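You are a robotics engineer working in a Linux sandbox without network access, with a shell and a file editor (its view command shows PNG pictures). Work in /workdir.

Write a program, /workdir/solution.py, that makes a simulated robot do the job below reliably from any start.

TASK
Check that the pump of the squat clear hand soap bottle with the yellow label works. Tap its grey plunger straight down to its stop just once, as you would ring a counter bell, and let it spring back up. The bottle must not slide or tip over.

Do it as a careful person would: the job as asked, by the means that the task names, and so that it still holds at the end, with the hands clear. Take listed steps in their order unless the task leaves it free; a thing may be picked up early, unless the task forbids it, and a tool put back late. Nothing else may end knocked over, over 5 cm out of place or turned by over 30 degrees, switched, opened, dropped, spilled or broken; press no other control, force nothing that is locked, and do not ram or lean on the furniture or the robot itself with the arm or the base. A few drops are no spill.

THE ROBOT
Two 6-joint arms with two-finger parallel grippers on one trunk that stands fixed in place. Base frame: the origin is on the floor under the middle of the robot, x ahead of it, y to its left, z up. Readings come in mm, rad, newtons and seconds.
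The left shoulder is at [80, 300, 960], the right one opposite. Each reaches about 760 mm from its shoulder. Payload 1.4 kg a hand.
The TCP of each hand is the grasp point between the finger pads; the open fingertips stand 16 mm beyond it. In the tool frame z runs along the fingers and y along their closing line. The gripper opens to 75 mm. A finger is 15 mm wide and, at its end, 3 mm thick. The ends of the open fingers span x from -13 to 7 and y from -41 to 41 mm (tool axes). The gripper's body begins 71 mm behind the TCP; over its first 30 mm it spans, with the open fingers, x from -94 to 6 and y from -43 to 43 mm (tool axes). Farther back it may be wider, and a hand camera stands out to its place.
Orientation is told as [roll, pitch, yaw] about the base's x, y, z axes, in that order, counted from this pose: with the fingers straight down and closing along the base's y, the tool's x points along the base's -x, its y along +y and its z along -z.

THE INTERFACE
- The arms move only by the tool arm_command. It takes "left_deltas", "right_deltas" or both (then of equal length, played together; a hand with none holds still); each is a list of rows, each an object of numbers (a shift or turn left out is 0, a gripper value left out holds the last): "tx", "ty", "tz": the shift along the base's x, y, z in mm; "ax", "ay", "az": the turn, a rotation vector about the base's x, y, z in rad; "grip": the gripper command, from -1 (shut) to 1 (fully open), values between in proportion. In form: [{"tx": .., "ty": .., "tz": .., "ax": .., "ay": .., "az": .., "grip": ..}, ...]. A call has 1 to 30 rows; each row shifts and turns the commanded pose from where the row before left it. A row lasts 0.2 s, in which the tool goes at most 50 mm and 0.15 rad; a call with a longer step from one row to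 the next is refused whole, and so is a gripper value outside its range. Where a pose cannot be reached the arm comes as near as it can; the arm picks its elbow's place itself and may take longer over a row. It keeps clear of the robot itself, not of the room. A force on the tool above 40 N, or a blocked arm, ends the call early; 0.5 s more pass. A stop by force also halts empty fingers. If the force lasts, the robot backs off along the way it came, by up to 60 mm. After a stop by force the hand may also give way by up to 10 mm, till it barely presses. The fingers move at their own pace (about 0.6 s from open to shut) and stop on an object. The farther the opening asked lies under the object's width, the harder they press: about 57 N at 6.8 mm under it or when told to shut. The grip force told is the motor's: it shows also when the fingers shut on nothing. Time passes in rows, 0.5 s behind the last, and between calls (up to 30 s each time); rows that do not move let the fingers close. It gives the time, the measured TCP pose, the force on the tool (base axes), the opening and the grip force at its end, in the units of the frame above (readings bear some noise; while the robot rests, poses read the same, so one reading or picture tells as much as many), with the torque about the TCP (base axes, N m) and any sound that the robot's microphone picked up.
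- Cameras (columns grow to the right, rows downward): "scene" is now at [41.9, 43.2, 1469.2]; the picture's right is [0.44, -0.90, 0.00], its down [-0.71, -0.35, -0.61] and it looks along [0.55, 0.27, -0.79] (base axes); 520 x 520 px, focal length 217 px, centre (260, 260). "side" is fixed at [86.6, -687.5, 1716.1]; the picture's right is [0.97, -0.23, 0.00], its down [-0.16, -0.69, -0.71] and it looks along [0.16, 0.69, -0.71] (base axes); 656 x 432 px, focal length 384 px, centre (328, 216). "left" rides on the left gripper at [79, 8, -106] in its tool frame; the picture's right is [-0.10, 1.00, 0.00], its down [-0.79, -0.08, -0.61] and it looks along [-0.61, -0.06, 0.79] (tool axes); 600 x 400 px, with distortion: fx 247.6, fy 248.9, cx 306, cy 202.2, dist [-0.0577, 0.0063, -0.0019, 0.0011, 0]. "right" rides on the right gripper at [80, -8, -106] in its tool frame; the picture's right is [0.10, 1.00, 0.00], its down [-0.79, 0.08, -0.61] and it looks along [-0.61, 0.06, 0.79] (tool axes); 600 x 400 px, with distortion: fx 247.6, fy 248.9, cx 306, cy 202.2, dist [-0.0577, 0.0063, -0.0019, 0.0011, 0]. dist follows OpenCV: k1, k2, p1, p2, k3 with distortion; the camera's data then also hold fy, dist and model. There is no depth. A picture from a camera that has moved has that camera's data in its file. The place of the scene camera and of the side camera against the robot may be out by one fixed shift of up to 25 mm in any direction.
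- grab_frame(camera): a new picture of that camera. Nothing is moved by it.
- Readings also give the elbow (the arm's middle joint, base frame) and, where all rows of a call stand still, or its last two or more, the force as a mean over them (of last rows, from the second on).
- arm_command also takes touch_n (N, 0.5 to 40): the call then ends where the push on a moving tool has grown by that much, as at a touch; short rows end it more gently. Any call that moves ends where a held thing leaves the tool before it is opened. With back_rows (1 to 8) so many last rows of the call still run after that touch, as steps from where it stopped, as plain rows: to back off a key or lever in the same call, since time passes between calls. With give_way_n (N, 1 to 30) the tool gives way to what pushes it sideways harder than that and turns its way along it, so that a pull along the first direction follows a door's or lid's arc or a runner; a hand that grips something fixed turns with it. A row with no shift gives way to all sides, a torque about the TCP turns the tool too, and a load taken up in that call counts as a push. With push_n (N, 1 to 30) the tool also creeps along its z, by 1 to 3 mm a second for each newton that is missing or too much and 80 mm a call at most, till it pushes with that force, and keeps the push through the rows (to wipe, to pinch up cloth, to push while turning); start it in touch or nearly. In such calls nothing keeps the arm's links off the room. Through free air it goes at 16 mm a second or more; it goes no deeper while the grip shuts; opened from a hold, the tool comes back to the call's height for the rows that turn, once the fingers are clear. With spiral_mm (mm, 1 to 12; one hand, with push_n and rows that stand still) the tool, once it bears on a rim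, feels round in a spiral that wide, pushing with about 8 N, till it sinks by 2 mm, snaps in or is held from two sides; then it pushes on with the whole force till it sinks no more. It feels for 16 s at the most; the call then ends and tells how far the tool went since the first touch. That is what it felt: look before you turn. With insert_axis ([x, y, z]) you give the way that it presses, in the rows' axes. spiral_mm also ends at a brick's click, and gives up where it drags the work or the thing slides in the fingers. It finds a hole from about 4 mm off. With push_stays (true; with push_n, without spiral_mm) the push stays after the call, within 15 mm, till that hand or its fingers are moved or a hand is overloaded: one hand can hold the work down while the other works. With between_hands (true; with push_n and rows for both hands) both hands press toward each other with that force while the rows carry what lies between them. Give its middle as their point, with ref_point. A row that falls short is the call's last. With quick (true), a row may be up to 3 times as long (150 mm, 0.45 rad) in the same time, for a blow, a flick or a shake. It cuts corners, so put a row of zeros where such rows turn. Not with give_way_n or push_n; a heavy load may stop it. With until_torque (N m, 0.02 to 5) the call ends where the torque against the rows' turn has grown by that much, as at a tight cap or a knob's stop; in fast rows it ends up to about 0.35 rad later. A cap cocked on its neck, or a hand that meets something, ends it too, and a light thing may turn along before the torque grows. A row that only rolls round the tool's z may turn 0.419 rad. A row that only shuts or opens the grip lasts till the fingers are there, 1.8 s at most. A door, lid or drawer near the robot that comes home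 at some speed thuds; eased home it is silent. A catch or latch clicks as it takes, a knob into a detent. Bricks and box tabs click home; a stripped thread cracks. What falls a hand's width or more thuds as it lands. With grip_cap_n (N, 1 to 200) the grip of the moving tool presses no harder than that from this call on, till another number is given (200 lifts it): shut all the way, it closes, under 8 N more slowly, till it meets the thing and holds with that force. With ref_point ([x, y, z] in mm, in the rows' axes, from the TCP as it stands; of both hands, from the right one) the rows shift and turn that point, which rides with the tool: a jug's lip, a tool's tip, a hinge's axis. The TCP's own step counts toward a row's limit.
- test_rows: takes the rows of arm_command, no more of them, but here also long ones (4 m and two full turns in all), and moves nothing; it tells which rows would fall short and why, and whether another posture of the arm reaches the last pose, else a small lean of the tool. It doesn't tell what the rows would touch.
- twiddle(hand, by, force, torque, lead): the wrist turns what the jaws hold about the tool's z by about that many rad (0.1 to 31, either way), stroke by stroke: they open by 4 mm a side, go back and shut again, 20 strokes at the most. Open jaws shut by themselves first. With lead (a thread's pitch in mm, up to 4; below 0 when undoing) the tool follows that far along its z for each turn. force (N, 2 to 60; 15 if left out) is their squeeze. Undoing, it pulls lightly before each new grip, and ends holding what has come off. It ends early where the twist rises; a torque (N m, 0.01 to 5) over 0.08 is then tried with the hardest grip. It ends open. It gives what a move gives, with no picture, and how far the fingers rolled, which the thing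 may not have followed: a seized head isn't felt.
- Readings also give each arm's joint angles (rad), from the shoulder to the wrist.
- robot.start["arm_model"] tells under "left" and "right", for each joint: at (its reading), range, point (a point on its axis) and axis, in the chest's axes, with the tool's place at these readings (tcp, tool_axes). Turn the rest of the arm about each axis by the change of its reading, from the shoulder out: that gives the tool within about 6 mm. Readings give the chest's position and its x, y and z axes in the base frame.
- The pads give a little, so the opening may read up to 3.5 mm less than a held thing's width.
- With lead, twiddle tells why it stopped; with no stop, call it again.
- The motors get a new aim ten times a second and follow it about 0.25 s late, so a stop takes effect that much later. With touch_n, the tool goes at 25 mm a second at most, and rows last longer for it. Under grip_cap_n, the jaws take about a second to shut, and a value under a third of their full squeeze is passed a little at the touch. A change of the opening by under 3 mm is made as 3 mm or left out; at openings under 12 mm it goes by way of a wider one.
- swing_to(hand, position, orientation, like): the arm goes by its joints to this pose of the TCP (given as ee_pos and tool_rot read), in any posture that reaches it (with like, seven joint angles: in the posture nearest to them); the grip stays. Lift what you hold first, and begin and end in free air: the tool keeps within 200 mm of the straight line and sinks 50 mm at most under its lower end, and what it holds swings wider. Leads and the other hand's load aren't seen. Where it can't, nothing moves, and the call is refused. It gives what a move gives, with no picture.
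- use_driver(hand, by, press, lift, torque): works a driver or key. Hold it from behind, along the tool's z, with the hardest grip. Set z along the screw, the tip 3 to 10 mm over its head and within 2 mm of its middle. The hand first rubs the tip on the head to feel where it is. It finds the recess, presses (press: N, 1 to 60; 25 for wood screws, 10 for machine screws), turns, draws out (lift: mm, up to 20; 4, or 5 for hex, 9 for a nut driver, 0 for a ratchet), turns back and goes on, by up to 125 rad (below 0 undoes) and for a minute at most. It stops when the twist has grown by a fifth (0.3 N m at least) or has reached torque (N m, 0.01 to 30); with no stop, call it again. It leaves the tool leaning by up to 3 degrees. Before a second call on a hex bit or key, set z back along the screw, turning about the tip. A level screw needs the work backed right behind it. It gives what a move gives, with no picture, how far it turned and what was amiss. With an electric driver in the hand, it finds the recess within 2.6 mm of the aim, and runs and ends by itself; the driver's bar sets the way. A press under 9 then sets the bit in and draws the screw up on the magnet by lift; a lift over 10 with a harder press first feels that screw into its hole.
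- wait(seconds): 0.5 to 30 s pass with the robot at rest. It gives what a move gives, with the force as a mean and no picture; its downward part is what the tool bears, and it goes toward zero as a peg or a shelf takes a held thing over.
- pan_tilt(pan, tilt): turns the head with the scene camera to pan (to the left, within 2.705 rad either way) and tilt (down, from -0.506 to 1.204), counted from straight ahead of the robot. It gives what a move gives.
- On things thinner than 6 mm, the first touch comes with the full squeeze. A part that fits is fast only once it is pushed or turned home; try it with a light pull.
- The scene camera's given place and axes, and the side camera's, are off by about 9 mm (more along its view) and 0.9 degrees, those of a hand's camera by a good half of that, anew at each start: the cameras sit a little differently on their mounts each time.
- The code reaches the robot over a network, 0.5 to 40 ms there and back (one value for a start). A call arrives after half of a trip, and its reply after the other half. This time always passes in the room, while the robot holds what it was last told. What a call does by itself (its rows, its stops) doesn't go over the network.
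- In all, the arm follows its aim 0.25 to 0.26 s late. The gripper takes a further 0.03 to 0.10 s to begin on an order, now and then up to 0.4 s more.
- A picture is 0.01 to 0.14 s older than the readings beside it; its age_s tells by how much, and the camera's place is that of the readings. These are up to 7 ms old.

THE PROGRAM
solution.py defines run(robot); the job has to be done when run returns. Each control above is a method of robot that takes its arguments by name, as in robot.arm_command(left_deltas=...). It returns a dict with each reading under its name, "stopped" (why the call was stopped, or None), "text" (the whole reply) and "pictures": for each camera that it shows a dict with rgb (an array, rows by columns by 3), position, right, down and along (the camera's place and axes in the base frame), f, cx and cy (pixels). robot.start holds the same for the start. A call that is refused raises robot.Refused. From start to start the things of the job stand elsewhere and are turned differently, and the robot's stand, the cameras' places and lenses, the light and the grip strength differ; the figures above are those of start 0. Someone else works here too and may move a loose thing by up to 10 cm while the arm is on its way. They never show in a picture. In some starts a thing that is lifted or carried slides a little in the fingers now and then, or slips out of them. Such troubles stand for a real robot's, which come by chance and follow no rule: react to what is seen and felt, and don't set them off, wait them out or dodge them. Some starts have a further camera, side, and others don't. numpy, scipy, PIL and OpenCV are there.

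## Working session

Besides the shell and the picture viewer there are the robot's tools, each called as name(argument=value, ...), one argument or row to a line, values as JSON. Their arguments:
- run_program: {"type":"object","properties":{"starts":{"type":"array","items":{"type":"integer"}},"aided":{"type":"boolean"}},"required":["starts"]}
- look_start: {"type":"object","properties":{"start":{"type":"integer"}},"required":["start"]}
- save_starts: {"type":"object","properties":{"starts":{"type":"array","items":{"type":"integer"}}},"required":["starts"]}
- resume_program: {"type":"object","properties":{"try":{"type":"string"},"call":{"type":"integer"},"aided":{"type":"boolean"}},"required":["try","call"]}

Start 0 reads:
clock: 0.0
left_ee_pos: [305.4, 300.2, 1033.1]
left_tool_rot: [-0.007, -0.002, -0.001]
left_ft_force: [0.0, -0.2, -0.2]
left_moment: [-0.01, 0.02, 0.02]
left_opening: 75.1
left_grasp_force: 0.1
left_joint angles: [-0.003, 0.084, 0.0, 1.525, 1.531, 1.564, -0.005]
left_elbow: [101.9, 299.9, 1223.1]
right_ee_pos: [235.8, -461.6, 1034.1]
right_tool_rot: [-0.002, 0.005, -0.005]
right_ft_force: [-0.4, 0.9, 0.6]
right_moment: [-0.03, 0.02, -0.04]
right_opening: 75.1
right_grasp_force: 0.1
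right_joint angles: [-0.632, 0.024, 0.0, 1.585, 1.534, 1.576, -0.627]
right_elbow: [82.0, -316.0, 1223.9]
chest position: [0.0, 0.0, 959.9]
chest axes: [[1.0, 0.0, 0.0], [0.0, 1.0, 0.0], [0.0, 0.0, 1.0]]
head pan, tilt: [0.457, 0.913]
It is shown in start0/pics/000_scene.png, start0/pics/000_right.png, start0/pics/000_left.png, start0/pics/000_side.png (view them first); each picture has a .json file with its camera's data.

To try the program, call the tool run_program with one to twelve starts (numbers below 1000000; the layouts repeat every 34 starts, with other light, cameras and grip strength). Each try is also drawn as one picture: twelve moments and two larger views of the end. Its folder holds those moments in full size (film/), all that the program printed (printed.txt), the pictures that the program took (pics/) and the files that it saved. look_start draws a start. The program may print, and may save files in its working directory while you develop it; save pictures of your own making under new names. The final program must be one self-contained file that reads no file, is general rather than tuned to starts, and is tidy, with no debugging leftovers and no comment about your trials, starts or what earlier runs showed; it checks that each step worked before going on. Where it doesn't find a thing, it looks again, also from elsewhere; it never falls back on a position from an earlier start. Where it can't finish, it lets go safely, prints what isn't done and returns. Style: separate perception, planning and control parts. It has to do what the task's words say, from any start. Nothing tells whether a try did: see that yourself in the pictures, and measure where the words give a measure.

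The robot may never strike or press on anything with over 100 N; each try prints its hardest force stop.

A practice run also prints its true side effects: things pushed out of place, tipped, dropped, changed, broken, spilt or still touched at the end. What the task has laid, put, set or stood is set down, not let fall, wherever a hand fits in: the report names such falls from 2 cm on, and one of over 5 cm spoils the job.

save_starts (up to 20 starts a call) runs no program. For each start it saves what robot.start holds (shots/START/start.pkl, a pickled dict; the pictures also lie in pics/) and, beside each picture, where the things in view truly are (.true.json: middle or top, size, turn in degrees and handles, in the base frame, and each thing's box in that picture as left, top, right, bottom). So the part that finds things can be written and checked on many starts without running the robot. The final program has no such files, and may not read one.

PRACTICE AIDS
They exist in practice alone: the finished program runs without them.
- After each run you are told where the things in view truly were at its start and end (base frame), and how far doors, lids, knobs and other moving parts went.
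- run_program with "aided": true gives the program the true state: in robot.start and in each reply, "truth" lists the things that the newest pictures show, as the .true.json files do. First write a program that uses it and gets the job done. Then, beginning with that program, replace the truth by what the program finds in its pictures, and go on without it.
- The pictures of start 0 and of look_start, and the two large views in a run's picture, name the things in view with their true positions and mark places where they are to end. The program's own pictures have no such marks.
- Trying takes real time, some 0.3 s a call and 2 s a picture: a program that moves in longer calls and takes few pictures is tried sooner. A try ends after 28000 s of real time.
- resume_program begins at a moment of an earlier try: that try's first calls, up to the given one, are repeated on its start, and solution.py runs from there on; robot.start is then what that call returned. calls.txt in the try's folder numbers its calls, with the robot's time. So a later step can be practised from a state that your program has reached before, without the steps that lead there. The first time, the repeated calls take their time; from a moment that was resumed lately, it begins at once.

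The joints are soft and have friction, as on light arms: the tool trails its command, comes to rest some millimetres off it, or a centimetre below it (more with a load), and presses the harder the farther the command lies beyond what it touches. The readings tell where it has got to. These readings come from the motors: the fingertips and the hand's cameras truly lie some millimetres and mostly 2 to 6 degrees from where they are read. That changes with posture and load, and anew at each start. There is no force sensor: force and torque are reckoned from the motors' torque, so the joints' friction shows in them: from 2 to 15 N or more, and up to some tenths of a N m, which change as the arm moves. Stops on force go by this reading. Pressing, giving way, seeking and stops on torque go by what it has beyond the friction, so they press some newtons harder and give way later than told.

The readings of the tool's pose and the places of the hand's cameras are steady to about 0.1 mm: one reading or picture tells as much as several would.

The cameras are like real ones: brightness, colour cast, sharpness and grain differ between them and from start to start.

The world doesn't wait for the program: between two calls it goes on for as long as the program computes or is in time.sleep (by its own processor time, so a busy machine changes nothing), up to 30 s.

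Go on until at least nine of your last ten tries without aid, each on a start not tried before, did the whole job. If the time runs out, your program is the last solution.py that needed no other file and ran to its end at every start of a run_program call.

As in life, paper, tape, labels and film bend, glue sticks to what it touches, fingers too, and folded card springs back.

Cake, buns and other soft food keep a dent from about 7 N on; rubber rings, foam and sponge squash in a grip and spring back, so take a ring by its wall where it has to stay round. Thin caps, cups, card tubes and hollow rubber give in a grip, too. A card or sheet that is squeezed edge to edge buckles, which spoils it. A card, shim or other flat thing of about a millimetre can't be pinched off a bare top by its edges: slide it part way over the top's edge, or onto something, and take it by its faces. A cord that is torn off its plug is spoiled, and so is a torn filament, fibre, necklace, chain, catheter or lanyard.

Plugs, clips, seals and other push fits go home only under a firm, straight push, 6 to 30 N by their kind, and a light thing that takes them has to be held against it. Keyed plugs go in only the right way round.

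```bash
cd /workdir; ls -laR . | head -50; cat start0/pics/*.json
```

```text
.:
total 16
drwxr-xr-x  4 agent agent 4096 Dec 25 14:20 .
drwxr-xr-x 22 root  root  4096 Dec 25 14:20 ..
drwxr-xr-x  2 agent agent 4096 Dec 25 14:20 pics
drwxr-xr-x  3 agent agent 4096 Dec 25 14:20 start0

./pics:
total 8
drwxr-xr-x 2 agent agent 4096 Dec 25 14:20 .
drwxr-xr-x 4 agent agent 4096 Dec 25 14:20 ..

./start0:
total 12
drwxr-xr-x 3 agent agent 4096 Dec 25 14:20 .
drwxr-xr-x 4 agent agent 4096 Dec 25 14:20 ..
drwxr-xr-x 2 agent agent 4096 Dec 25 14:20 pics

./start0/pics:
total 1564
drwxr-xr-x 2 agent agent   4096 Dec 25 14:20 .
drwxr-xr-x 3 agent agent   4096 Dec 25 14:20 ..
-rw-r--r-- 1 agent agent    274 Jan  1  1970 000_left.json
-rw-r--r-- 1 agent agent 275900 Jan  1  1970 000_left.png
-rw-r--r-- 1 agent agent    276 Jan  1  1970 000_right.json
-rw-r--r-- 1 agent agent 365078 Jan  1  1970 000_right.png
-rw-r--r-- 1 agent agent    193 Jan  1  1970 000_scene.json
-rw-r--r-- 1 agent agent 464764 Jan  1  1970 000_scene.png
-rw-r--r-- 1 agent agent    194 Jan  1  1970 000_side.json
-rw-r--r-- 1 agent agent 462750 Jan  1  1970 000_side.png
{"position": [225.4, 307.8, 1139.2], "right": [0.0974, 0.9952, -0.0062], "down": [0.7864, -0.0732, 0.6133], "along": [0.61, -0.0647, -0.7898], "f": 247.6, "cx": 306.0, "cy": 202.2, "fy": 248.9, "dist": [-0.0577, 0.0063, -0.0019, 0.0011, 0], "model": "radial", "age_s": 0.03}{"position": [156.6, -468.0, 1140.3], "right": [-0.0929, 0.9957, -0.0015], "down": [0.791, 0.0747, 0.6073], "along": [0.6048, 0.0553, -0.7945], "f": 247.6, "cx": 306.0, "cy": 202.2, "fy": 248.9, "dist": [-0.0577, 0.0063, -0.0019, 0.0011, 0], "model": "radial", "age_s": 0.031}{"position": [41.9, 43.2, 1469.2], "right": [0.4408, -0.8976, 0.0], "down": [-0.7099, -0.3486, -0.612], "along":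 [0.5493, 0.2697, -0.7909], "f": 216.6, "cx": 260.0, "cy": 260.0, "age_s": 0.045}{"position": [86.6, -687.5, 1716.1], "right": [0.9726, -0.2325, 0.0], "down": [-0.164, -0.686, -0.7089], "along": [0.1648, 0.6895, -0.7053], "f": 384.2, "cx": 328.0, "cy": 216.0, "age_s": 0.033}
```

View /workdir/start0/pics/000_scene.png

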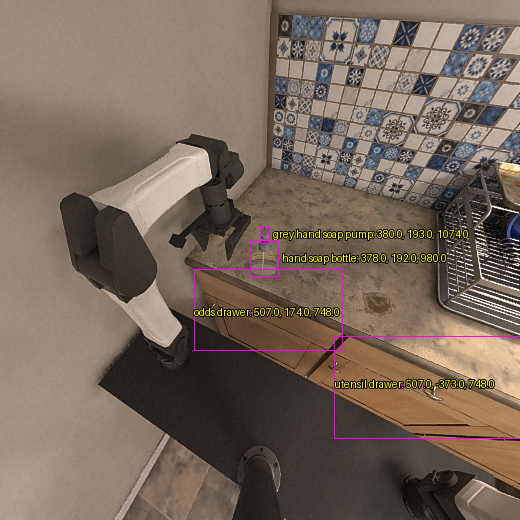

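View /workdir/start0/pics/000_right.png

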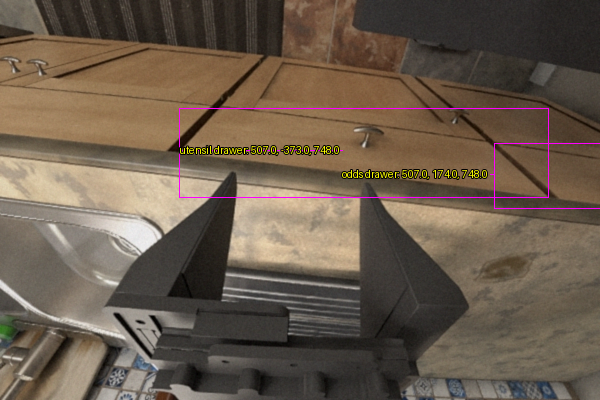

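View /workdir/start0/pics/000_left.png

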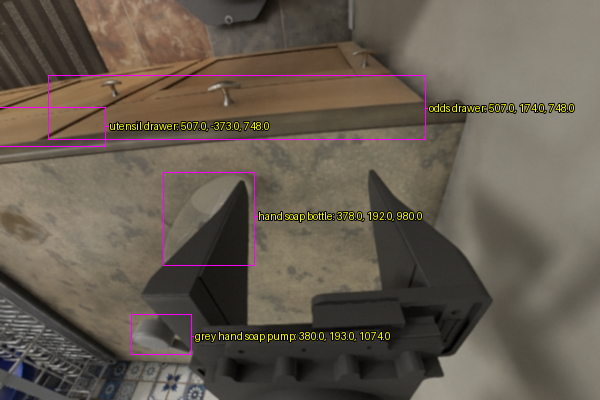

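View /workdir/start0/pics/000_side.png

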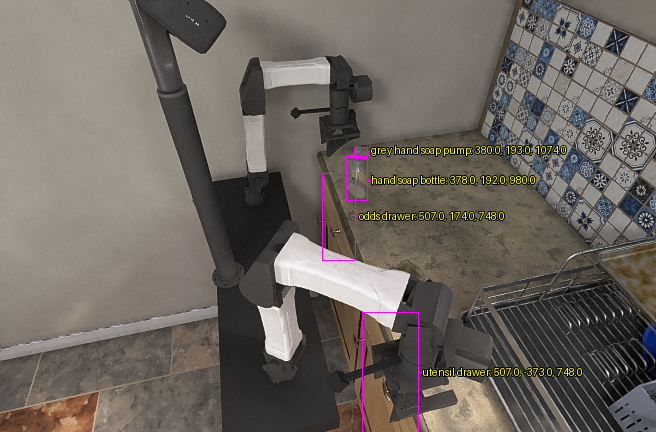

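save_starts(
  starts=[0,1,2,3,4,5,6,7,8,9,10,11,12,13,14,15,16,17,18,19],
)

```text
shots/0: start.pkl, pics/000_scene.true.json, pics/000_right.true.json, pics/000_left.true.json, pics/000_side.true.json
shots/1: start.pkl, pics/000_scene.true.json, pics/000_right.true.json, pics/000_left.true.json, pics/000_side.true.json
shots/2: start.pkl, pics/000_scene.true.json, pics/000_right.true.json, pics/000_left.true.json, pics/000_side.true.json
shots/3: start.pkl, pics/000_scene.true.json, pics/000_right.true.json, pics/000_left.true.json, pics/000_side.true.json
shots/4: start.pkl, pics/000_scene.true.json, pics/000_right.true.json, pics/000_left.true.json, pics/000_side.true.json
shots/5: start.pkl, pics/000_scene.true.json, pics/000_right.true.json, pics/000_left.true.json, pics/000_side.true.json
shots/6: start.pkl, pics/000_scene.true.json, pics/000_right.true.json, pics/000_left.true.json, pics/000_side.true.json
shots/7: start.pkl, pics/000_scene.true.json, pics/000_right.true.json, pics/000_left.true.json, pics/000_side.true.json
shots/8: start.pkl, pics/000_scene.true.json, pics/000_right.true.json, pics/000_left.true.json, pics/000_side.true.json
shots/9: start.pkl, pics/000_scene.true.json, pics/000_right.true.json, pics/000_left.true.json, pics/000_side.true.json
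shots/10: start.pkl, pics/000_scene.true.json, pics/000_right.true.json, pics/000_left.true.json, pics/000_side.true.json
shots/11: start.pkl, pics/000_scene.true.json, pics/000_right.true.json, pics/000_left.true.json, pics/000_side.true.json
shots/12: start.pkl, pics/000_scene.true.json, pics/000_right.true.json, pics/000_left.true.json, pics/000_side.true.json
shots/13: start.pkl, pics/000_scene.true.json, pics/000_right.true.json, pics/000_left.true.json, pics/000_side.true.json
shots/14: start.pkl, pics/000_scene.true.json, pics/000_right.true.json, pics/000_left.true.json, pics/000_side.true.json
shots/15: start.pkl, pics/000_scene.true.json, pics/000_right.true.json, pics/000_left.true.json, pics/000_side.true.json
shots/16: start.pkl, pics/000_scene.true.json, pics/000_right.true.json, pics/000_left.true.json, pics/000_side.true.json
shots/17: start.pkl, pics/000_scene.true.json, pics/000_right.true.json, pics/000_left.true.json, pics/000_side.true.json
shots/18: start.pkl, pics/000_scene.true.json, pics/000_right.true.json, pics/000_left.true.json, pics/000_side.true.json
shots/19: start.pkl, pics/000_scene.true.json, pics/000_right.true.json, pics/000_left.true.json, pics/000_side.true.json
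```

```bash
cd /workdir; nproc; free -g; python3 -V; python3 -c "
import cv2, scipy, numpy, PIL
print(cv2.__version__, scipy.__version__, numpy.__version__, PIL.__version__)"; pip list 2>/dev/null
```

```text
2
               total        used        free      shared  buff/cache   available
Mem:               3           0           3           0           0           3
Swap:              0           0           0
Python 3.13.15
4.12.0 1.16.1 2.3.5 12.3.0
```

```bash
cd /workdir; cat shots/0/pics/000_scene.true.json; echo; python3 -c "
import pickle, json, glob, numpy as np
d=pickle.load(open('shots/0/start.pkl','rb'))
for k,v in d.items():
    if k=='pictures':
        for c,p in v.items(): print(c,{a:(b if a!='rgb' else b.shape) for a,b in p.items()})
    else: print(k,':',v)
for s in range(20):
    d=pickle.load(open(f'shots/{s}/start.pkl','rb'))
    print(s, d['left_ee_pos'], d['right_ee_pos'], d.get('head pan, tilt'), list(d['pictures']), d['pictures']['scene']['position'], d['pictures']['scene']['f'], d['pictures']['scene']['rgb'].shape)
    t=json.load(open(f'shots/{s}/pics/000_scene.true.json'))
    print('   ',t)
"
```

```text
{"time_s": 0.0, "things": [{"name": "grey hand soap pump", "centre": [380.0, 193.0, 1074.0], "handles": [[378.0, 192.0, 1084.0]], "moves": "slides", "axis": [0.0, 0.0, -1.0], "now": -0.0, "shut_open": [0.0, 12.0], "box": [260, 226, 269, 243]}, {"name": "hand soap bottle", "centre": [378.0, 192.0, 980.0], "size": [82.0, 42.0, 141.0], "yaw": 113.0, "tilt": 0, "foot_top_z": [910.0, 1051.0], "box": [250, 240, 278, 276]}, {"name": "odds drawer", "centre": [507.0, 174.0, 748.0], "handles": [[294.0, 174.0, 768.0]], "moves": "slides", "axis": [-1.0, 0.0, 0.0], "now": 0.0, "shut_open": [0.0, 400.0], "box": [194, 269, 342, 350]}, {"name": "utensil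 drawer", "centre": [507.0, -373.0, 748.0], "handles": [[294.0, -373.0, 768.0]], "moves": "slides", "axis": [-1.0, 0.0, 0.0], "now": 0.0, "shut_open": [0.0, 400.0], "box": [334, 336, 520, 438]}]}
stopped : None
text : clock: 0.0
left_ee_pos: [305.4, 300.2, 1033.1]
left_tool_rot: [-0.007, -0.002, -0.001]
left_ft_force: [0.0, -0.2, -0.2]
left_moment: [-0.01, 0.02, 0.02]
left_opening: 75.1
left_grasp_force: 0.1
left_joint angles: [-0.003, 0.084, 0.0, 1.525, 1.531, 1.564, -0.005]
left_elbow: [101.9, 299.9, 1223.1]
right_ee_pos: [235.8, -461.6, 1034.1]
right_tool_rot: [-0.002, 0.005, -0.005]
right_ft_force: [-0.4, 0.9, 0.6]
right_moment: [-0.03, 0.02, -0.04]
right_opening: 75.1
right_grasp_force: 0.1
right_joint angles: [-0.632, 0.024, 0.0, 1.585, 1.534, 1.576, -0.627]
right_elbow: [82.0, -316.0, 1223.9]
chest position: [0.0, 0.0, 959.9]
chest axes: [[1.0, 0.0, 0.0], [0.0, 1.0, 0.0], [0.0, 0.0, 1.0]]
head pan, tilt: [0.457, 0.913]
clock : 0.0
left_ee_pos : [305.4, 300.2, 1033.1]
left_tool_rot : [-0.007, -0.002, -0.001]
left_ft_force : [0.0, -0.2, -0.2]
left_moment : [-0.01, 0.02, 0.02]
left_opening : 75.1
left_grasp_force : 0.1
left_joint angles : [-0.003, 0.084, 0.0, 1.525, 1.531, 1.564, -0.005]
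left_elbow : [101.9, 299.9, 1223.1]
right_ee_pos : [235.8, -461.6, 1034.1]
right_tool_rot : [-0.002, 0.005, -0.005]
right_ft_force : [-0.4, 0.9, 0.6]
right_moment : [-0.03, 0.02, -0.04]
right_opening : 75.1
right_grasp_force : 0.1
right_joint angles : [-0.632, 0.024, 0.0, 1.585, 1.534, 1.576, -0.627]
right_elbow : [82.0, -316.0, 1223.9]
chest position : [0.0, 0.0, 959.9]
chest axes : [[1.0, 0.0, 0.0], [0.0, 1.0, 0.0], [0.0, 0.0, 1.0]]
head pan, tilt : [0.457, 0.913]
scene {'position': array([  41.9,   43.2, 1469.2]), 'right': array([ 0.4408, -0.8976,  0.    ]), 'down': array([-0.7099, -0.3486, -0.612 ]), 'along': array([ 0.5493,  0.2697, -0.7909]), 'f': 216.6, 'cx': 260.0, 'cy': 260.0, 'age_s': 0.045, 'rgb': (520, 520, 3)}
right {'position': array([ 156.6, -468. , 1140.3]), 'right': array([-0.0929,  0.9957, -0.0015]), 'down': array([0.791 , 0.0747, 0.6073]), 'along': array([ 0.6048,  0.0553, -0.7945]), 'f': 247.6, 'cx': 306.0, 'cy': 202.2, 'fy': 248.9, 'dist': array([-0.0577,  0.0063, -0.0019,  0.0011,  0.    ]), 'model': 'radial', 'age_s': 0.031, 'rgb': (400, 600, 3)}
left {'position': array([ 225.4,  307.8, 1139.2]), 'right': array([ 0.0974,  0.9952, -0.0062]), 'down': array([ 0.7864, -0.0732,  0.6133]), 'along': array([ 0.61  , -0.0647, -0.7898]), 'f': 247.6, 'cx': 306.0, 'cy': 202.2, 'fy': 248.9, 'dist': array([-0.0577,  0.0063, -0.0019,  0.0011,  0.    ]), 'model': 'radial', 'age_s': 0.03, 'rgb': (400, 600, 3)}
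side {'position': array([  86.6, -687.5, 1716.1]), 'right': array([ 0.9726, -0.2325,  0.    ]), 'down': array([-0.164 , -0.686 , -0.7089]), 'along': array([ 0.1648,  0.6895, -0.7053]), 'f': 384.2, 'cx': 328.0, 'cy': 216.0, 'age_s': 0.033, 'rgb': (432, 656, 3)}
arm_model : {'left': {'at': [-0.00419, 0.08395, 0.0, 1.52577, 1.53048, 1.56434, -0.00541], 'range': [[-2.58309, 3.01942], [-1.53589, 2.05949], [0.0, 0.0], [0.03491, 3.05433], [-1.53589, 1.53589], [0.03491, 3.10669], [-2.05949, 2.05949]], 'point': [[60.0, 300.0, -40.9], [80.0, 300.1, 0.0], [80.0, 300.1, 0.0], [102.2, 300.2, 263.1], [349.3, 301.2, 313.5], [388.9, 301.4, 239.5], [349.4, 301.0, 204.2]], 'axis': [[0.0, 0.0, -1.0], [-0.0042, 1.0, 0.0], [0.0, 0.0, 0.0], [-0.0042, 1.0, 0.0], [-0.0042, 1.0, 0.0], [1.0, 0.0042, 0.0013], [-0.0013, 0.0064, 1.0]], 'slides': [False, False, False, False, False, False, False], 'tcp': [305.6, 300.2, 73.1], 'tool_axes': [[-1.0, 0.0013, -0.0013], [0.0013, 1.0, -0.0064], [0.0013, -0.0064, -1.0]]}, 'right': {'at': [-0.63181, 0.02513, 0.0, 1.58528, 1.53432, 1.57586, -0.62622], 'range': [[-2.58309, 3.01942], [-1.53589, 2.05949], [0.0, 0.0], [0.03491, 3.05433], [-1.53589, 1.53589], [0.03491, 3.10669], [-2.05949, 2.05949]], 'point': [[60.0, -300.0, -40.9], [76.2, -311.8, 0.0], [76.2, -311.8, 0.0], [81.5, -315.7, 263.9], [281.0, -461.7, 314.2], [312.6, -484.9, 240.1], [280.6, -461.7, 204.9]], 'axis': [[0.0, 0.0, 1.0], [0.5907, 0.8069, 0.0], [0.0, 0.0, 0.0], [0.5907, 0.8069, 0.0], [0.5907, 0.8069, 0.0], [-0.8069, 0.5907, 0.0031], [-0.0055, -0.0023, -1.0]], 'slides': [False, False, False, False, False, False, False], 'tcp': [235.9, -461.7, 74.1], 'tool_axes': [[-1.0, 0.0057, 0.0055], [0.0057, 1.0, -0.0023], [-0.0055, -0.0023, -1.0]]}}
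0 [305.4, 300.2, 1033.1] [235.8, -461.6, 1034.1] [0.457, 0.913] ['scene', 'right', 'left', 'side'] [  41.9   43.2 1469.2] 216.6 (520, 520, 3)
    {'time_s': 0.0, 'things': [{'name': 'grey hand soap pump', 'centre': [380.0, 193.0, 1074.0], 'handles': [[378.0, 192.0, 1084.0]], 'moves': 'slides', 'axis': [0.0, 0.0, -1.0], 'now': -0.0, 'shut_open': [0.0, 12.0], 'box': [260, 226, 269, 243]}, {'name': 'hand soap bottle', 'centre': [378.0, 192.0, 980.0], 'size': [82.0, 42.0, 141.0], 'yaw': 113.0, 'tilt': 0, 'foot_top_z': [910.0, 1051.0], 'box': [250, 240, 278, 276]}, {'name': 'odds drawer', 'centre': [507.0, 174.0, 748.0], 'handles': [[294.0, 174.0, 768.0]], 'moves': 'slides', 'axis': [-1.0, 0.0, 0.0], 'now': 0.0, 'shut_open': [0.0, 400.0], 'box': [194, 269, 342, 350]}, {'name': 'utensil drawer', 'centre': [507.0, -373.0, 748.0], 'handles': [[294.0, -373.0, 768.0]], 'moves': 'slides', 'axis': [-1.0, 0.0, 0.0], 'now': 0.0, 'shut_open': [0.0, 400.0], 'box': [334, 336, 520, 438]}]}
1 [306.1, 298.7, 1033.4] [237.7, -462.5, 1034.5] [-0.012, 0.756] ['scene', 'right', 'left', 'side'] [ 6.4000e+01 -1.3000e+00  1.4855e+03] 205.9 (520, 520, 3)
    {'time_s': 0.0, 'things': [{'name': 'grey hand soap pump', 'centre': [500.0, 87.0, 1074.0], 'handles': [[499.0, 85.0, 1084.0]], 'moves': 'slides', 'axis': [0.0, 0.0, -1.0], 'now': -0.0, 'shut_open': [0.0, 12.0], 'box': [212, 253, 226, 264]}, {'name': 'hand soap bottle', 'centre': [499.0, 85.0, 980.0], 'size': [82.0, 42.0, 141.0], 'yaw': 165.0, 'tilt': 0, 'foot_top_z': [910.0, 1051.0], 'box': [217, 262, 234, 300]}, {'name': 'odds drawer', 'centre': [507.0, 174.0, 748.0], 'handles': [[294.0, 174.0, 768.0]], 'moves': 'slides', 'axis': [-1.0, 0.0, 0.0], 'now': 0.0, 'shut_open': [0.0, 400.0], 'box': [111, 349, 281, 371]}, {'name': 'utensil drawer',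 'centre': [507.0, -373.0, 748.0], 'handles': [[294.0, -373.0, 768.0]], 'moves': 'slides', 'axis': [-1.0, 0.0, 0.0], 'now': 0.0, 'shut_open': [0.0, 400.0], 'box': [282, 346, 450, 368]}]}
2 [398.1, 300.4, 885.1] [396.2, -302.5, 884.5] [0.19, 0.846] ['scene', 'right', 'left', 'side'] [  55.5   19.5 1475.8] 226.3 (520, 520, 3)
    {'time_s': 0.0, 'things': [{'name': 'grey hand soap pump', 'centre': [498.0, -20.0, 1074.0], 'handles': [[499.0, -18.0, 1084.0]], 'moves': 'slides', 'axis': [0.0, 0.0, -1.0], 'now': -0.0, 'shut_open': [0.0, 12.0], 'box': [297, 233, 311, 245]}, {'name': 'hand soap bottle', 'centre': [499.0, -18.0, 980.0], 'size': [82.0, 42.0, 141.0], 'yaw': -37.0, 'tilt': 0, 'foot_top_z': [910.0, 1051.0], 'box': [284, 242, 308, 283]}, {'name': 'utensil drawer', 'centre': [657.0, -323.0, 748.0], 'handles': [[444.0, -323.0, 768.0]], 'moves': 'slides', 'axis': [-1.0, 0.0, 0.0], 'now': 0.0, 'shut_open': [0.0, 400.0], 'box': [297, 294, 479, 344]}, {'name': 'odds drawer', 'centre': [657.0, 224.0, 748.0], 'handles': [[444.0, 224.0, 768.0]], 'moves': 'slides', 'axis': [-1.0, 0.0, 0.0], 'now': 0.0, 'shut_open': [0.0, 400.0], 'box': [151, 270, 298, 318]}]}
3 [306.1, 300.7, 1033.5] [236.4, -463.3, 1034.6] [0.079, 0.827] ['scene', 'right', 'left', 'side'] [  58.7    8.3 1478. ] 209.6 (520, 520, 3)
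    {'time_s': 0.0, 'things': [{'name': 'grey hand soap pump', 'centre': [531.0, 35.0, 1074.0], 'handles': [[532.0, 37.0, 1084.0]], 'moves': 'slides', 'axis': [0.0, 0.0, -1.0], 'now': -0.0, 'shut_open': [0.0, 12.0], 'box': [254, 227, 268, 239]}, {'name': 'hand soap bottle', 'centre': [532.0, 37.0, 980.0], 'size': [82.0, 42.0, 141.0], 'yaw': -20.0, 'tilt': 0, 'foot_top_z': [910.0, 1051.0], 'box': [250, 237, 267, 275]}, {'name': 'odds drawer', 'centre': [507.0, 174.0, 748.0], 'handles': [[294.0, 174.0, 768.0]], 'moves': 'slides', 'axis': [-1.0, 0.0, 0.0], 'now': 0.0, 'shut_open': [0.0, 400.0], 'box': [128, 325, 295, 355]}, {'name': 'utensil drawer', 'centre': [507.0, -373.0, 748.0], 'handles': [[294.0, -373.0, 768.0]], 'moves': 'slides', 'axis': [-1.0, 0.0, 0.0], 'now': 0.0, 'shut_open': [0.0, 400.0], 'box': [294, 336, 467, 366]}]}
4 [306.6, 299.6, 884.1] [306.0, -302.1, 884.2] [-0.073, 0.754] ['scene', 'right', 'left', 'side'] [  63.9   -8.  1485.7] 265.2 (520, 520, 3)
    {'time_s': 0.0, 'things': [{'name': 'grey hand soap pump', 'centre': [513.0, 28.0, 1074.0], 'handles': [[511.0, 27.0, 1084.0]], 'moves': 'slides', 'axis': [0.0, 0.0, -1.0], 'now': -0.0, 'shut_open': [0.0, 12.0], 'box': [222, 246, 234, 264]}, {'name': 'hand soap bottle', 'centre': [511.0, 27.0, 980.0], 'size': [82.0, 42.0, 141.0], 'yaw': 109.0, 'tilt': 0, 'foot_top_z': [910.0, 1051.0], 'box': [215, 261, 248, 307]}, {'name': 'utensil drawer', 'centre': [607.0, -373.0, 748.0], 'handles': [[394.0, -373.0, 768.0]], 'moves': 'slides', 'axis': [-1.0, 0.0, 0.0], 'now': 0.0, 'shut_open': [0.0, 400.0], 'box': [281, 327, 468, 368]}, {'name': 'odds drawer', 'centre': [607.0, 174.0, 748.0], 'handles': [[394.0, 174.0, 768.0]], 'moves': 'slides', 'axis': [-1.0, 0.0, 0.0], 'now': 0.0, 'shut_open': [0.0, 400.0], 'box':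 [72, 339, 279, 381]}]}
5 [306.9, 302.8, 885.2] [306.7, -300.6, 884.5] [-0.197, 0.857] ['scene', 'right', 'left', 'side'] [  54.5  -20.  1474.8] 208.6 (520, 520, 3)
    {'time_s': 0.0, 'things': [{'name': 'grey hand soap pump', 'centre': [516.0, -136.0, 1074.0], 'handles': [[514.0, -136.0, 1084.0]], 'moves': 'slides', 'axis': [0.0, 0.0, -1.0], 'now': -0.0, 'shut_open': [0.0, 12.0], 'box': [261, 221, 270, 234]}, {'name': 'hand soap bottle', 'centre': [514.0, -136.0, 980.0], 'size': [82.0, 42.0, 141.0], 'yaw': 98.0, 'tilt': 0, 'foot_top_z': [910.0, 1051.0], 'box': [253, 232, 277, 268]}, {'name': 'utensil drawer', 'centre': [557.0, -373.0, 748.0], 'handles': [[344.0, -373.0, 768.0]], 'moves': 'slides', 'axis': [-1.0, 0.0, 0.0], 'now': 0.0, 'shut_open': [0.0, 400.0], 'box': [265, 282, 401, 329]}, {'name': 'odds drawer', 'centre': [557.0, 174.0, 748.0], 'handles': [[344.0, 174.0, 768.0]], 'moves': 'slides', 'axis': [-1.0, 0.0, 0.0], 'now': 0.0, 'shut_open': [0.0, 400.0], 'box': [114, 309, 261, 358]}]}
6 [305.8, 302.5, 1032.6] [237.3, -463.9, 1035.0] [-0.12, 0.586] ['scene', 'right', 'left', 'side'] [  73.4  -14.4 1505.1] 228.3 (520, 520, 3)
    {'time_s': 0.0, 'things': [{'name': 'grey hand soap pump', 'centre': [643.0, 19.0, 1074.0], 'handles': [[645.0, 20.0, 1084.0]], 'moves': 'slides', 'axis': [0.0, 0.0, -1.0], 'now': -0.0, 'shut_open': [0.0, 12.0], 'box': [220, 267, 228, 278]}, {'name': 'hand soap bottle', 'centre': [645.0, 20.0, 980.0], 'size': [82.0, 42.0, 141.0], 'yaw': -76.0, 'tilt': 0, 'foot_top_z': [910.0, 1051.0], 'box': [214, 276, 239, 313]}, {'name': 'odds drawer', 'centre': [507.0, 174.0, 748.0], 'handles': [[294.0, 174.0, 768.0]], 'moves': 'slides', 'axis': [-1.0, 0.0, 0.0], 'now': 0.0, 'shut_open': [0.0, 400.0], 'box': [50, 416, 273, 468]}, {'name': 'utensil drawer',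 'centre': [507.0, -373.0, 748.0], 'handles': [[294.0, -373.0, 768.0]], 'moves': 'slides', 'axis': [-1.0, 0.0, 0.0], 'now': 0.0, 'shut_open': [0.0, 400.0], 'box': [276, 391, 463, 440]}]}
7 [309.7, 299.8, 1033.1] [237.2, -462.2, 1034.3] [0.183, 0.557] ['scene', 'right', 'left', 'side'] [  73.6   22.1 1508.6] 230.3 (520, 520, 3)
    {'time_s': 0.0, 'things': [{'name': 'grey hand soap pump', 'centre': [594.0, 47.0, 1074.0], 'handles': [[596.0, 47.0, 1084.0]], 'moves': 'slides', 'axis': [0.0, 0.0, -1.0], 'now': -0.0, 'shut_open': [0.0, 12.0], 'box': [282, 295, 291, 307]}, {'name': 'hand soap bottle', 'centre': [596.0, 47.0, 980.0], 'size': [82.0, 42.0, 141.0], 'yaw': -101.0, 'tilt': 0, 'foot_top_z': [910.0, 1051.0], 'box': [271, 304, 298, 343]}, {'name': 'odds drawer', 'centre': [507.0, 174.0, 748.0], 'handles': [[294.0, 174.0, 768.0]], 'moves': 'slides', 'axis': [-1.0, 0.0, 0.0], 'now': 0.0, 'shut_open': [0.0, 400.0], 'box': [129, 413, 327, 484]}, {'name': 'utensil drawer', 'centre': [507.0, -373.0, 748.0], 'handles': [[294.0, -373.0, 768.0]], 'moves': 'slides', 'axis': [-1.0, 0.0, 0.0], 'now': 0.0, 'shut_open': [0.0, 400.0], 'box': [325, 463, 520, 520]}]}
8 [305.6, 298.2, 1033.1] [236.2, -462.8, 1034.1] [-0.166, 0.991] ['scene', 'right', 'left', 'side'] [  43.7  -15.  1461.8] 261.8 (520, 520, 3)
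    {'time_s': 0.0, 'things': [{'name': 'grey hand soap pump', 'centre': [464.0, -98.0, 1074.0], 'handles': [[465.0, -96.0, 1084.0]], 'moves': 'slides', 'axis': [0.0, 0.0, -1.0], 'now': -0.0, 'shut_open': [0.0, 12.0], 'box': [256, 183, 276, 199]}, {'name': 'hand soap bottle', 'centre': [465.0, -96.0, 980.0], 'size': [82.0, 42.0, 141.0], 'yaw': -16.0, 'tilt': 0, 'foot_top_z': [910.0, 1051.0], 'box': [253, 195, 271, 248]}, {'name': 'odds drawer', 'centre': [507.0, 174.0, 748.0], 'handles': [[294.0, 174.0, 768.0]], 'moves': 'slides', 'axis': [-1.0, 0.0, 0.0], 'now': 0.0, 'shut_open': [0.0, 400.0], 'box': [53, 296, 269, 349]}, {'name': 'utensil drawer', 'centre': [507.0, -373.0, 748.0], 'handles': [[294.0, -373.0, 768.0]], 'moves': 'slides', 'axis': [-1.0, 0.0, 0.0], 'now': 0.0, 'shut_open': [0.0, 400.0], 'box': [273, 267, 452, 318]}]}
9 [307.4, 298.8, 885.0] [306.3, -299.9, 884.3] [-0.272, 0.714] ['scene', 'right', 'left', 'side'] [  62.9  -30.4 1490.3] 219.1 (520, 520, 3)
    {'time_s': 0.0, 'things': [{'name': 'grey hand soap pump', 'centre': [542.0, -162.0, 1074.0], 'handles': [[541.0, -160.0, 1084.0]], 'moves': 'slides', 'axis': [0.0, 0.0, -1.0], 'now': -0.0, 'shut_open': [0.0, 12.0], 'box': [255, 250, 269, 261]}, {'name': 'hand soap bottle', 'centre': [541.0, -160.0, 980.0], 'size': [82.0, 42.0, 141.0], 'yaw': 19.0, 'tilt': 0, 'foot_top_z': [910.0, 1051.0], 'box': [250, 259, 270, 299]}, {'name': 'utensil drawer', 'centre': [557.0, -373.0, 748.0], 'handles': [[344.0, -373.0, 768.0]], 'moves': 'slides', 'axis': [-1.0, 0.0, 0.0], 'now': 0.0, 'shut_open': [0.0, 400.0], 'box': [258, 315, 400, 374]}, {'name': 'odds drawer', 'centre': [557.0, 174.0, 748.0], 'handles': [[344.0, 174.0, 768.0]], 'moves': 'slides', 'axis': [-1.0, 0.0, 0.0], 'now': 0.0, 'shut_open': [0.0, 400.0],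 'box': [77, 352, 254, 425]}]}
10 [398.1, 303.3, 885.6] [396.7, -301.3, 884.1] [0.279, 0.733] ['scene', 'right', 'left', 'side'] [  61.3   30.8 1488. ] 251.4 (520, 520, 3)
    {'time_s': 0.0, 'things': [{'name': 'grey hand soap pump', 'centre': [566.0, 13.0, 1074.0], 'handles': [[567.0, 15.0, 1084.0]], 'moves': 'slides', 'axis': [0.0, 0.0, -1.0], 'now': -0.0, 'shut_open': [0.0, 12.0], 'box': [316, 256, 332, 269]}, {'name': 'hand soap bottle', 'centre': [567.0, 15.0, 980.0], 'size': [82.0, 42.0, 141.0], 'yaw': -24.0, 'tilt': 0, 'foot_top_z': [910.0, 1051.0], 'box': [303, 266, 326, 311]}, {'name': 'utensil drawer', 'centre': [707.0, -373.0, 748.0], 'handles': [[494.0, -373.0, 768.0]], 'moves': 'slides', 'axis': [-1.0, 0.0, 0.0], 'now': 0.0, 'shut_open': [0.0, 400.0], 'box': [339, 335, 520, 411]}, {'name': 'odds drawer', 'centre': [707.0, 174.0, 748.0], 'handles': [[494.0, 174.0, 768.0]], 'moves': 'slides', 'axis': [-1.0, 0.0, 0.0], 'now': 0.0, 'shut_open': [0.0, 400.0], 'box': [182, 296, 344, 363]}]}
11 [306.0, 300.4, 1032.4] [241.2, -466.6, 1034.4] [0.23, 0.869] ['scene', 'right', 'left', 'side'] [  52.9   23.2 1473.5] 245.3 (520, 520, 3)
    {'time_s': 0.0, 'things': [{'name': 'grey hand soap pump', 'centre': [580.0, 96.0, 1074.0], 'handles': [[580.0, 98.0, 1084.0]], 'moves': 'slides', 'axis': [0.0, 0.0, -1.0], 'now': -0.0, 'shut_open': [0.0, 12.0], 'box': [267, 201, 283, 214]}, {'name': 'hand soap bottle', 'centre': [580.0, 98.0, 980.0], 'size': [82.0, 42.0, 141.0], 'yaw': 8.0, 'tilt': 0, 'foot_top_z': [910.0, 1051.0], 'box': [262, 212, 277, 257]}, {'name': 'odds drawer', 'centre': [507.0, 224.0, 748.0], 'handles': [[294.0, 224.0, 768.0]], 'moves': 'slides', 'axis': [-1.0, 0.0, 0.0], 'now': 0.0, 'shut_open': [0.0, 400.0], 'box': [121, 303, 298, 364]}, {'name': 'utensil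 drawer', 'centre': [507.0, -323.0, 748.0], 'handles': [[294.0, -323.0, 768.0]], 'moves': 'slides', 'axis': [-1.0, 0.0, 0.0], 'now': 0.0, 'shut_open': [0.0, 400.0], 'box': [297, 346, 520, 410]}]}
12 [305.6, 302.4, 1033.2] [238.1, -461.1, 1034.2] [-0.038, 0.824] ['scene', 'right', 'left', 'side'] [  59.    -4.1 1478.1] 236.0 (520, 520, 3)
    {'time_s': 0.0, 'things': [{'name': 'grey hand soap pump', 'centre': [530.0, -1.0, 1074.0], 'handles': [[531.0, -3.0, 1084.0]], 'moves': 'slides', 'axis': [0.0, 0.0, -1.0], 'now': -0.0, 'shut_open': [0.0, 12.0], 'box': [243, 231, 258, 244]}, {'name': 'hand soap bottle', 'centre': [531.0, -3.0, 980.0], 'size': [82.0, 42.0, 141.0], 'yaw': -153.0, 'tilt': 0, 'foot_top_z': [910.0, 1051.0], 'box': [244, 241, 264, 284]}, {'name': 'odds drawer', 'centre': [507.0, 374.0, 748.0], 'handles': [[294.0, 374.0, 768.0]], 'moves': 'slides', 'axis': [-1.0, 0.0, 0.0], 'now': 0.0, 'shut_open': [0.0, 400.0], 'box': [19, 350, 222, 378]}]}
13 [306.0, 300.7, 1033.5] [236.7, -463.2, 1034.7] [0.332, 0.899] ['scene', 'right', 'left', 'side'] [  47.7   32.3 1470.5] 243.3 (520, 520, 3)
    {'time_s': 0.0, 'things': [{'name': 'grey hand soap pump', 'centre': [476.0, 79.0, 1074.0], 'handles': [[474.0, 77.0, 1084.0]], 'moves': 'slides', 'axis': [0.0, 0.0, -1.0], 'now': -0.0, 'shut_open': [0.0, 12.0], 'box': [290, 220, 304, 237]}, {'name': 'hand soap bottle', 'centre': [474.0, 77.0, 980.0], 'size': [82.0, 42.0, 141.0], 'yaw': 142.0, 'tilt': 0, 'foot_top_z': [910.0, 1051.0], 'box': [278, 234, 307, 277]}, {'name': 'odds drawer', 'centre': [507.0, 174.0, 748.0], 'handles': [[294.0, 174.0, 768.0]], 'moves': 'slides', 'axis': [-1.0, 0.0, 0.0], 'now': 0.0, 'shut_open': [0.0, 400.0], 'box': [161, 288, 335, 365]}, {'name': 'utensil drawer', 'centre': [507.0, -373.0, 748.0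], 'handles': [[294.0, -373.0, 768.0]], 'moves': 'slides', 'axis': [-1.0, 0.0, 0.0], 'now': 0.0, 'shut_open': [0.0, 400.0], 'box': [329, 349, 520, 435]}]}
14 [305.6, 301.0, 1033.3] [236.9, -463.0, 1034.6] [0.024, 0.826] ['scene', 'right', 'left', 'side'] [  59.     2.5 1478. ] 200.4 (520, 520, 3)
    {'time_s': 0.0, 'things': [{'name': 'grey hand soap pump', 'centre': [615.0, -7.0, 1074.0], 'handles': [[615.0, -9.0, 1084.0]], 'moves': 'slides', 'axis': [0.0, 0.0, -1.0], 'now': -0.0, 'shut_open': [0.0, 12.0], 'box': [257, 218, 270, 228]}, {'name': 'hand soap bottle', 'centre': [615.0, -9.0, 980.0], 'size': [82.0, 42.0, 141.0], 'yaw': 173.0, 'tilt': 0, 'foot_top_z': [910.0, 1051.0], 'box': [260, 226, 272, 262]}, {'name': 'odds drawer', 'centre': [507.0, 174.0, 748.0], 'handles': [[294.0, 174.0, 768.0]], 'moves': 'slides', 'axis': [-1.0, 0.0, 0.0], 'now': 0.0, 'shut_open': [0.0, 400.0], 'box': [129, 335, 291, 355]}, {'name': 'utensil drawer', 'centre': [507.0, -373.0, 748.0], 'handles': [[294.0, -373.0, 768.0]], 'moves': 'slides', 'axis': [-1.0, 0.0, 0.0], 'now': 0.0, 'shut_open': [0.0, 400.0], 'box': [291, 338, 453, 358]}]}
15 [306.1, 299.2, 1032.7] [236.6, -462.2, 1033.9] [-0.038, 0.874] ['scene', 'right', 'left', 'side'] [  55.1   -3.8 1472.9] 229.7 (520, 520, 3)
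    {'time_s': 0.0, 'things': [{'name': 'grey hand soap pump', 'centre': [621.0, 92.0, 1074.0], 'handles': [[621.0, 90.0, 1084.0]], 'moves': 'slides', 'axis': [0.0, 0.0, -1.0], 'now': -0.0, 'shut_open': [0.0, 12.0], 'box': [212, 189, 227, 201]}, {'name': 'hand soap bottle', 'centre': [621.0, 90.0, 980.0], 'size': [82.0, 42.0, 141.0], 'yaw': -171.0, 'tilt': 0, 'foot_top_z': [910.0, 1051.0], 'box': [219, 199, 235, 242]}, {'name': 'odds drawer', 'centre': [507.0, 174.0, 748.0], 'handles': [[294.0, 174.0, 768.0]], 'moves': 'slides', 'axis': [-1.0, 0.0, 0.0], 'now': 0.0, 'shut_open': [0.0, 400.0], 'box': [106, 321, 290, 349]}, {'name': 'utensil drawer', 'centre': [507.0, -373.0, 748.0], 'handles': [[294.0, -373.0, 768.0]], 'moves': 'slides', 'axis': [-1.0, 0.0, 0.0], 'now': 0.0, 'shut_open': [0.0, 400.0], 'box': [291, 314, 466, 342]}]}
16 [309.2, 301.1, 886.4] [303.0, -299.9, 884.7] [-0.028, 0.567] ['scene', 'right', 'left', 'side'] [  75.2   -3.4 1507.6] 225.2 (520, 520, 3)
    {'time_s': 0.0, 'things': [{'name': 'grey hand soap pump', 'centre': [583.0, 58.0, 1074.0], 'handles': [[586.0, 58.0, 1084.0]], 'moves': 'slides', 'axis': [0.0, 0.0, -1.0], 'now': -0.0, 'shut_open': [0.0, 12.0], 'box': [231, 291, 240, 304]}, {'name': 'hand soap bottle', 'centre': [586.0, 58.0, 980.0], 'size': [82.0, 42.0, 141.0], 'yaw': -94.0, 'tilt': 0, 'foot_top_z': [910.0, 1051.0], 'box': [224, 301, 251, 339]}, {'name': 'utensil drawer', 'centre': [557.0, -373.0, 748.0], 'handles': [[344.0, -373.0, 768.0]], 'moves': 'slides', 'axis': [-1.0, 0.0, 0.0], 'now': 0.0, 'shut_open': [0.0, 400.0], 'box': [293, 417, 482, 445]}, {'name': 'odds drawer', 'centre': [557.0, 174.0, 748.0], 'handles': [[344.0, 174.0, 768.0]], 'moves': 'slides', 'axis': [-1.0, 0.0, 0.0], 'now': 0.0, 'shut_open': [0.0, 400.0], 'box':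 [105, 420, 291, 449]}]}
17 [306.9, 300.2, 885.4] [306.9, -298.3, 884.7] [0.005, 0.853] ['scene', 'right', 'left', 'side'] [5.6900e+01 6.0000e-01 1.4752e+03] 267.4 (520, 520, 3)
    {'time_s': 0.0, 'things': [{'name': 'grey hand soap pump', 'centre': [507.0, 11.0, 1074.0], 'handles': [[506.0, 9.0, 1084.0]], 'moves': 'slides', 'axis': [0.0, 0.0, -1.0], 'now': -0.0, 'shut_open': [0.0, 12.0], 'box': [247, 224, 265, 238]}, {'name': 'hand soap bottle', 'centre': [506.0, 9.0, 980.0], 'size': [82.0, 42.0, 141.0], 'yaw': 158.0, 'tilt': 0, 'foot_top_z': [910.0, 1051.0], 'box': [247, 236, 268, 284]}, {'name': 'utensil drawer', 'centre': [607.0, -373.0, 748.0], 'handles': [[394.0, -373.0, 768.0]], 'moves': 'slides', 'axis': [-1.0, 0.0, 0.0], 'now': 0.0, 'shut_open': [0.0, 400.0], 'box': [293, 312, 485, 343]}, {'name': 'odds drawer', 'centre': [607.0, 174.0, 748.0], 'handles': [[394.0, 174.0, 768.0]], 'moves': 'slides', 'axis': [-1.0, 0.0, 0.0], 'now': 0.0, 'shut_open': [0.0, 400.0], 'box': [100, 308, 293, 340]}]}
18 [305.4, 300.0, 884.1] [305.6, -302.5, 884.3] [0.431, 0.721] ['scene', 'right', 'left', 'side'] [  56.2   47.  1489.3] 210.4 (520, 520, 3)
    {'time_s': 0.0, 'things': [{'name': 'grey hand soap pump', 'centre': [506.0, 162.0, 1074.0], 'handles': [[506.0, 165.0, 1084.0]], 'moves': 'slides', 'axis': [0.0, 0.0, -1.0], 'now': -0.0, 'shut_open': [0.0, 12.0], 'box': [286, 257, 301, 268]}, {'name': 'hand soap bottle', 'centre': [506.0, 165.0, 980.0], 'size': [82.0, 42.0, 141.0], 'yaw': 5.0, 'tilt': 0, 'foot_top_z': [910.0, 1051.0], 'box': [279, 266, 295, 306]}, {'name': 'utensil drawer', 'centre': [557.0, -373.0, 748.0], 'handles': [[344.0, -373.0, 768.0]], 'moves': 'slides', 'axis': [-1.0, 0.0, 0.0], 'now': 0.0, 'shut_open': [0.0, 400.0], 'box': [343, 379, 520, 482]}, {'name':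 'odds drawer', 'centre': [557.0, 174.0, 748.0], 'handles': [[344.0, 174.0, 768.0]], 'moves': 'slides', 'axis': [-1.0, 0.0, 0.0], 'now': 0.0, 'shut_open': [0.0, 400.0], 'box': [200, 309, 352, 396]}]}
19 [305.3, 302.3, 1033.0] [234.8, -461.4, 1034.2] [0.075, 0.915] ['scene', 'right', 'left', 'side'] [  51.4    7.3 1468.9] 251.7 (520, 520, 3)
    {'time_s': 0.0, 'things': [{'name': 'grey hand soap pump', 'centre': [526.0, 13.0, 1074.0], 'handles': [[526.0, 15.0, 1084.0]], 'moves': 'slides', 'axis': [0.0, 0.0, -1.0], 'now': -0.0, 'shut_open': [0.0, 12.0], 'box': [258, 201, 276, 215]}, {'name': 'hand soap bottle', 'centre': [526.0, 15.0, 980.0], 'size': [82.0, 42.0, 141.0], 'yaw': -8.0, 'tilt': 0, 'foot_top_z': [910.0, 1051.0], 'box': [254, 213, 272, 261]}, {'name': 'odds drawer', 'centre': [507.0, 174.0, 748.0], 'handles': [[294.0, 174.0, 768.0]], 'moves': 'slides', 'axis': [-1.0, 0.0, 0.0], 'now': 0.0, 'shut_open': [0.0, 400.0], 'box': [98, 316, 297, 353]}, {'name': 'utensil drawer', 'centre': [507.0, -373.0, 748.0], 'handles': [[294.0, -373.0, 768.0]], 'moves': 'slides', 'axis': [-1.0, 0.0, 0.0], 'now': 0.0, 'shut_open': [0.0, 400.0], 'box': [296, 332, 504, 369]}]}
```

```bash
cd /workdir; mkdir -p view; cat > montage.py <<'E'
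import pickle, json, numpy as np, cv2, sys
def load(s):
    d=pickle.load(open(f'shots/{s}/start.pkl','rb'))
    return d
ims=[];crops=[];crops2=[]
for s in range(20):
    d=load(s)
    im=d['pictures']['scene']['rgb'][:,:,::-1].copy()
    t=json.load(open(f'shots/{s}/pics/000_scene.true.json'))
    b=[x for x in t['things'] if x['name']=='hand soap bottle'][0]['box']
    cx,cy=(b[0]+b[2])//2,(b[1]+b[3])//2-6
    c=cv2.resize(im[cy-40:cy+40,cx-32:cx+32],None,fx=5,fy=5,interpolation=cv2.INTER_CUBIC)
    cv2.putText(c,str(s),(5,20),0,0.7,(0,255,255),2)
    crops.append(c)
    i2=cv2.resize(im,(390,390),interpolation=cv2.INTER_AREA)
    cv2.putText(i2,str(s),(5,20),0,0.7,(0,255,255),2)
    ims.append(i2)
def grid(l,n): return np.vstack([np.hstack(l[i:i+n]) for i in range(0,len(l),n)])
cv2.imwrite('view/scenes.png',grid(ims,5))
cv2.imwrite('view/crops.png',grid(crops,5))
E
python3 montage.py
```

```text
(no output)
```

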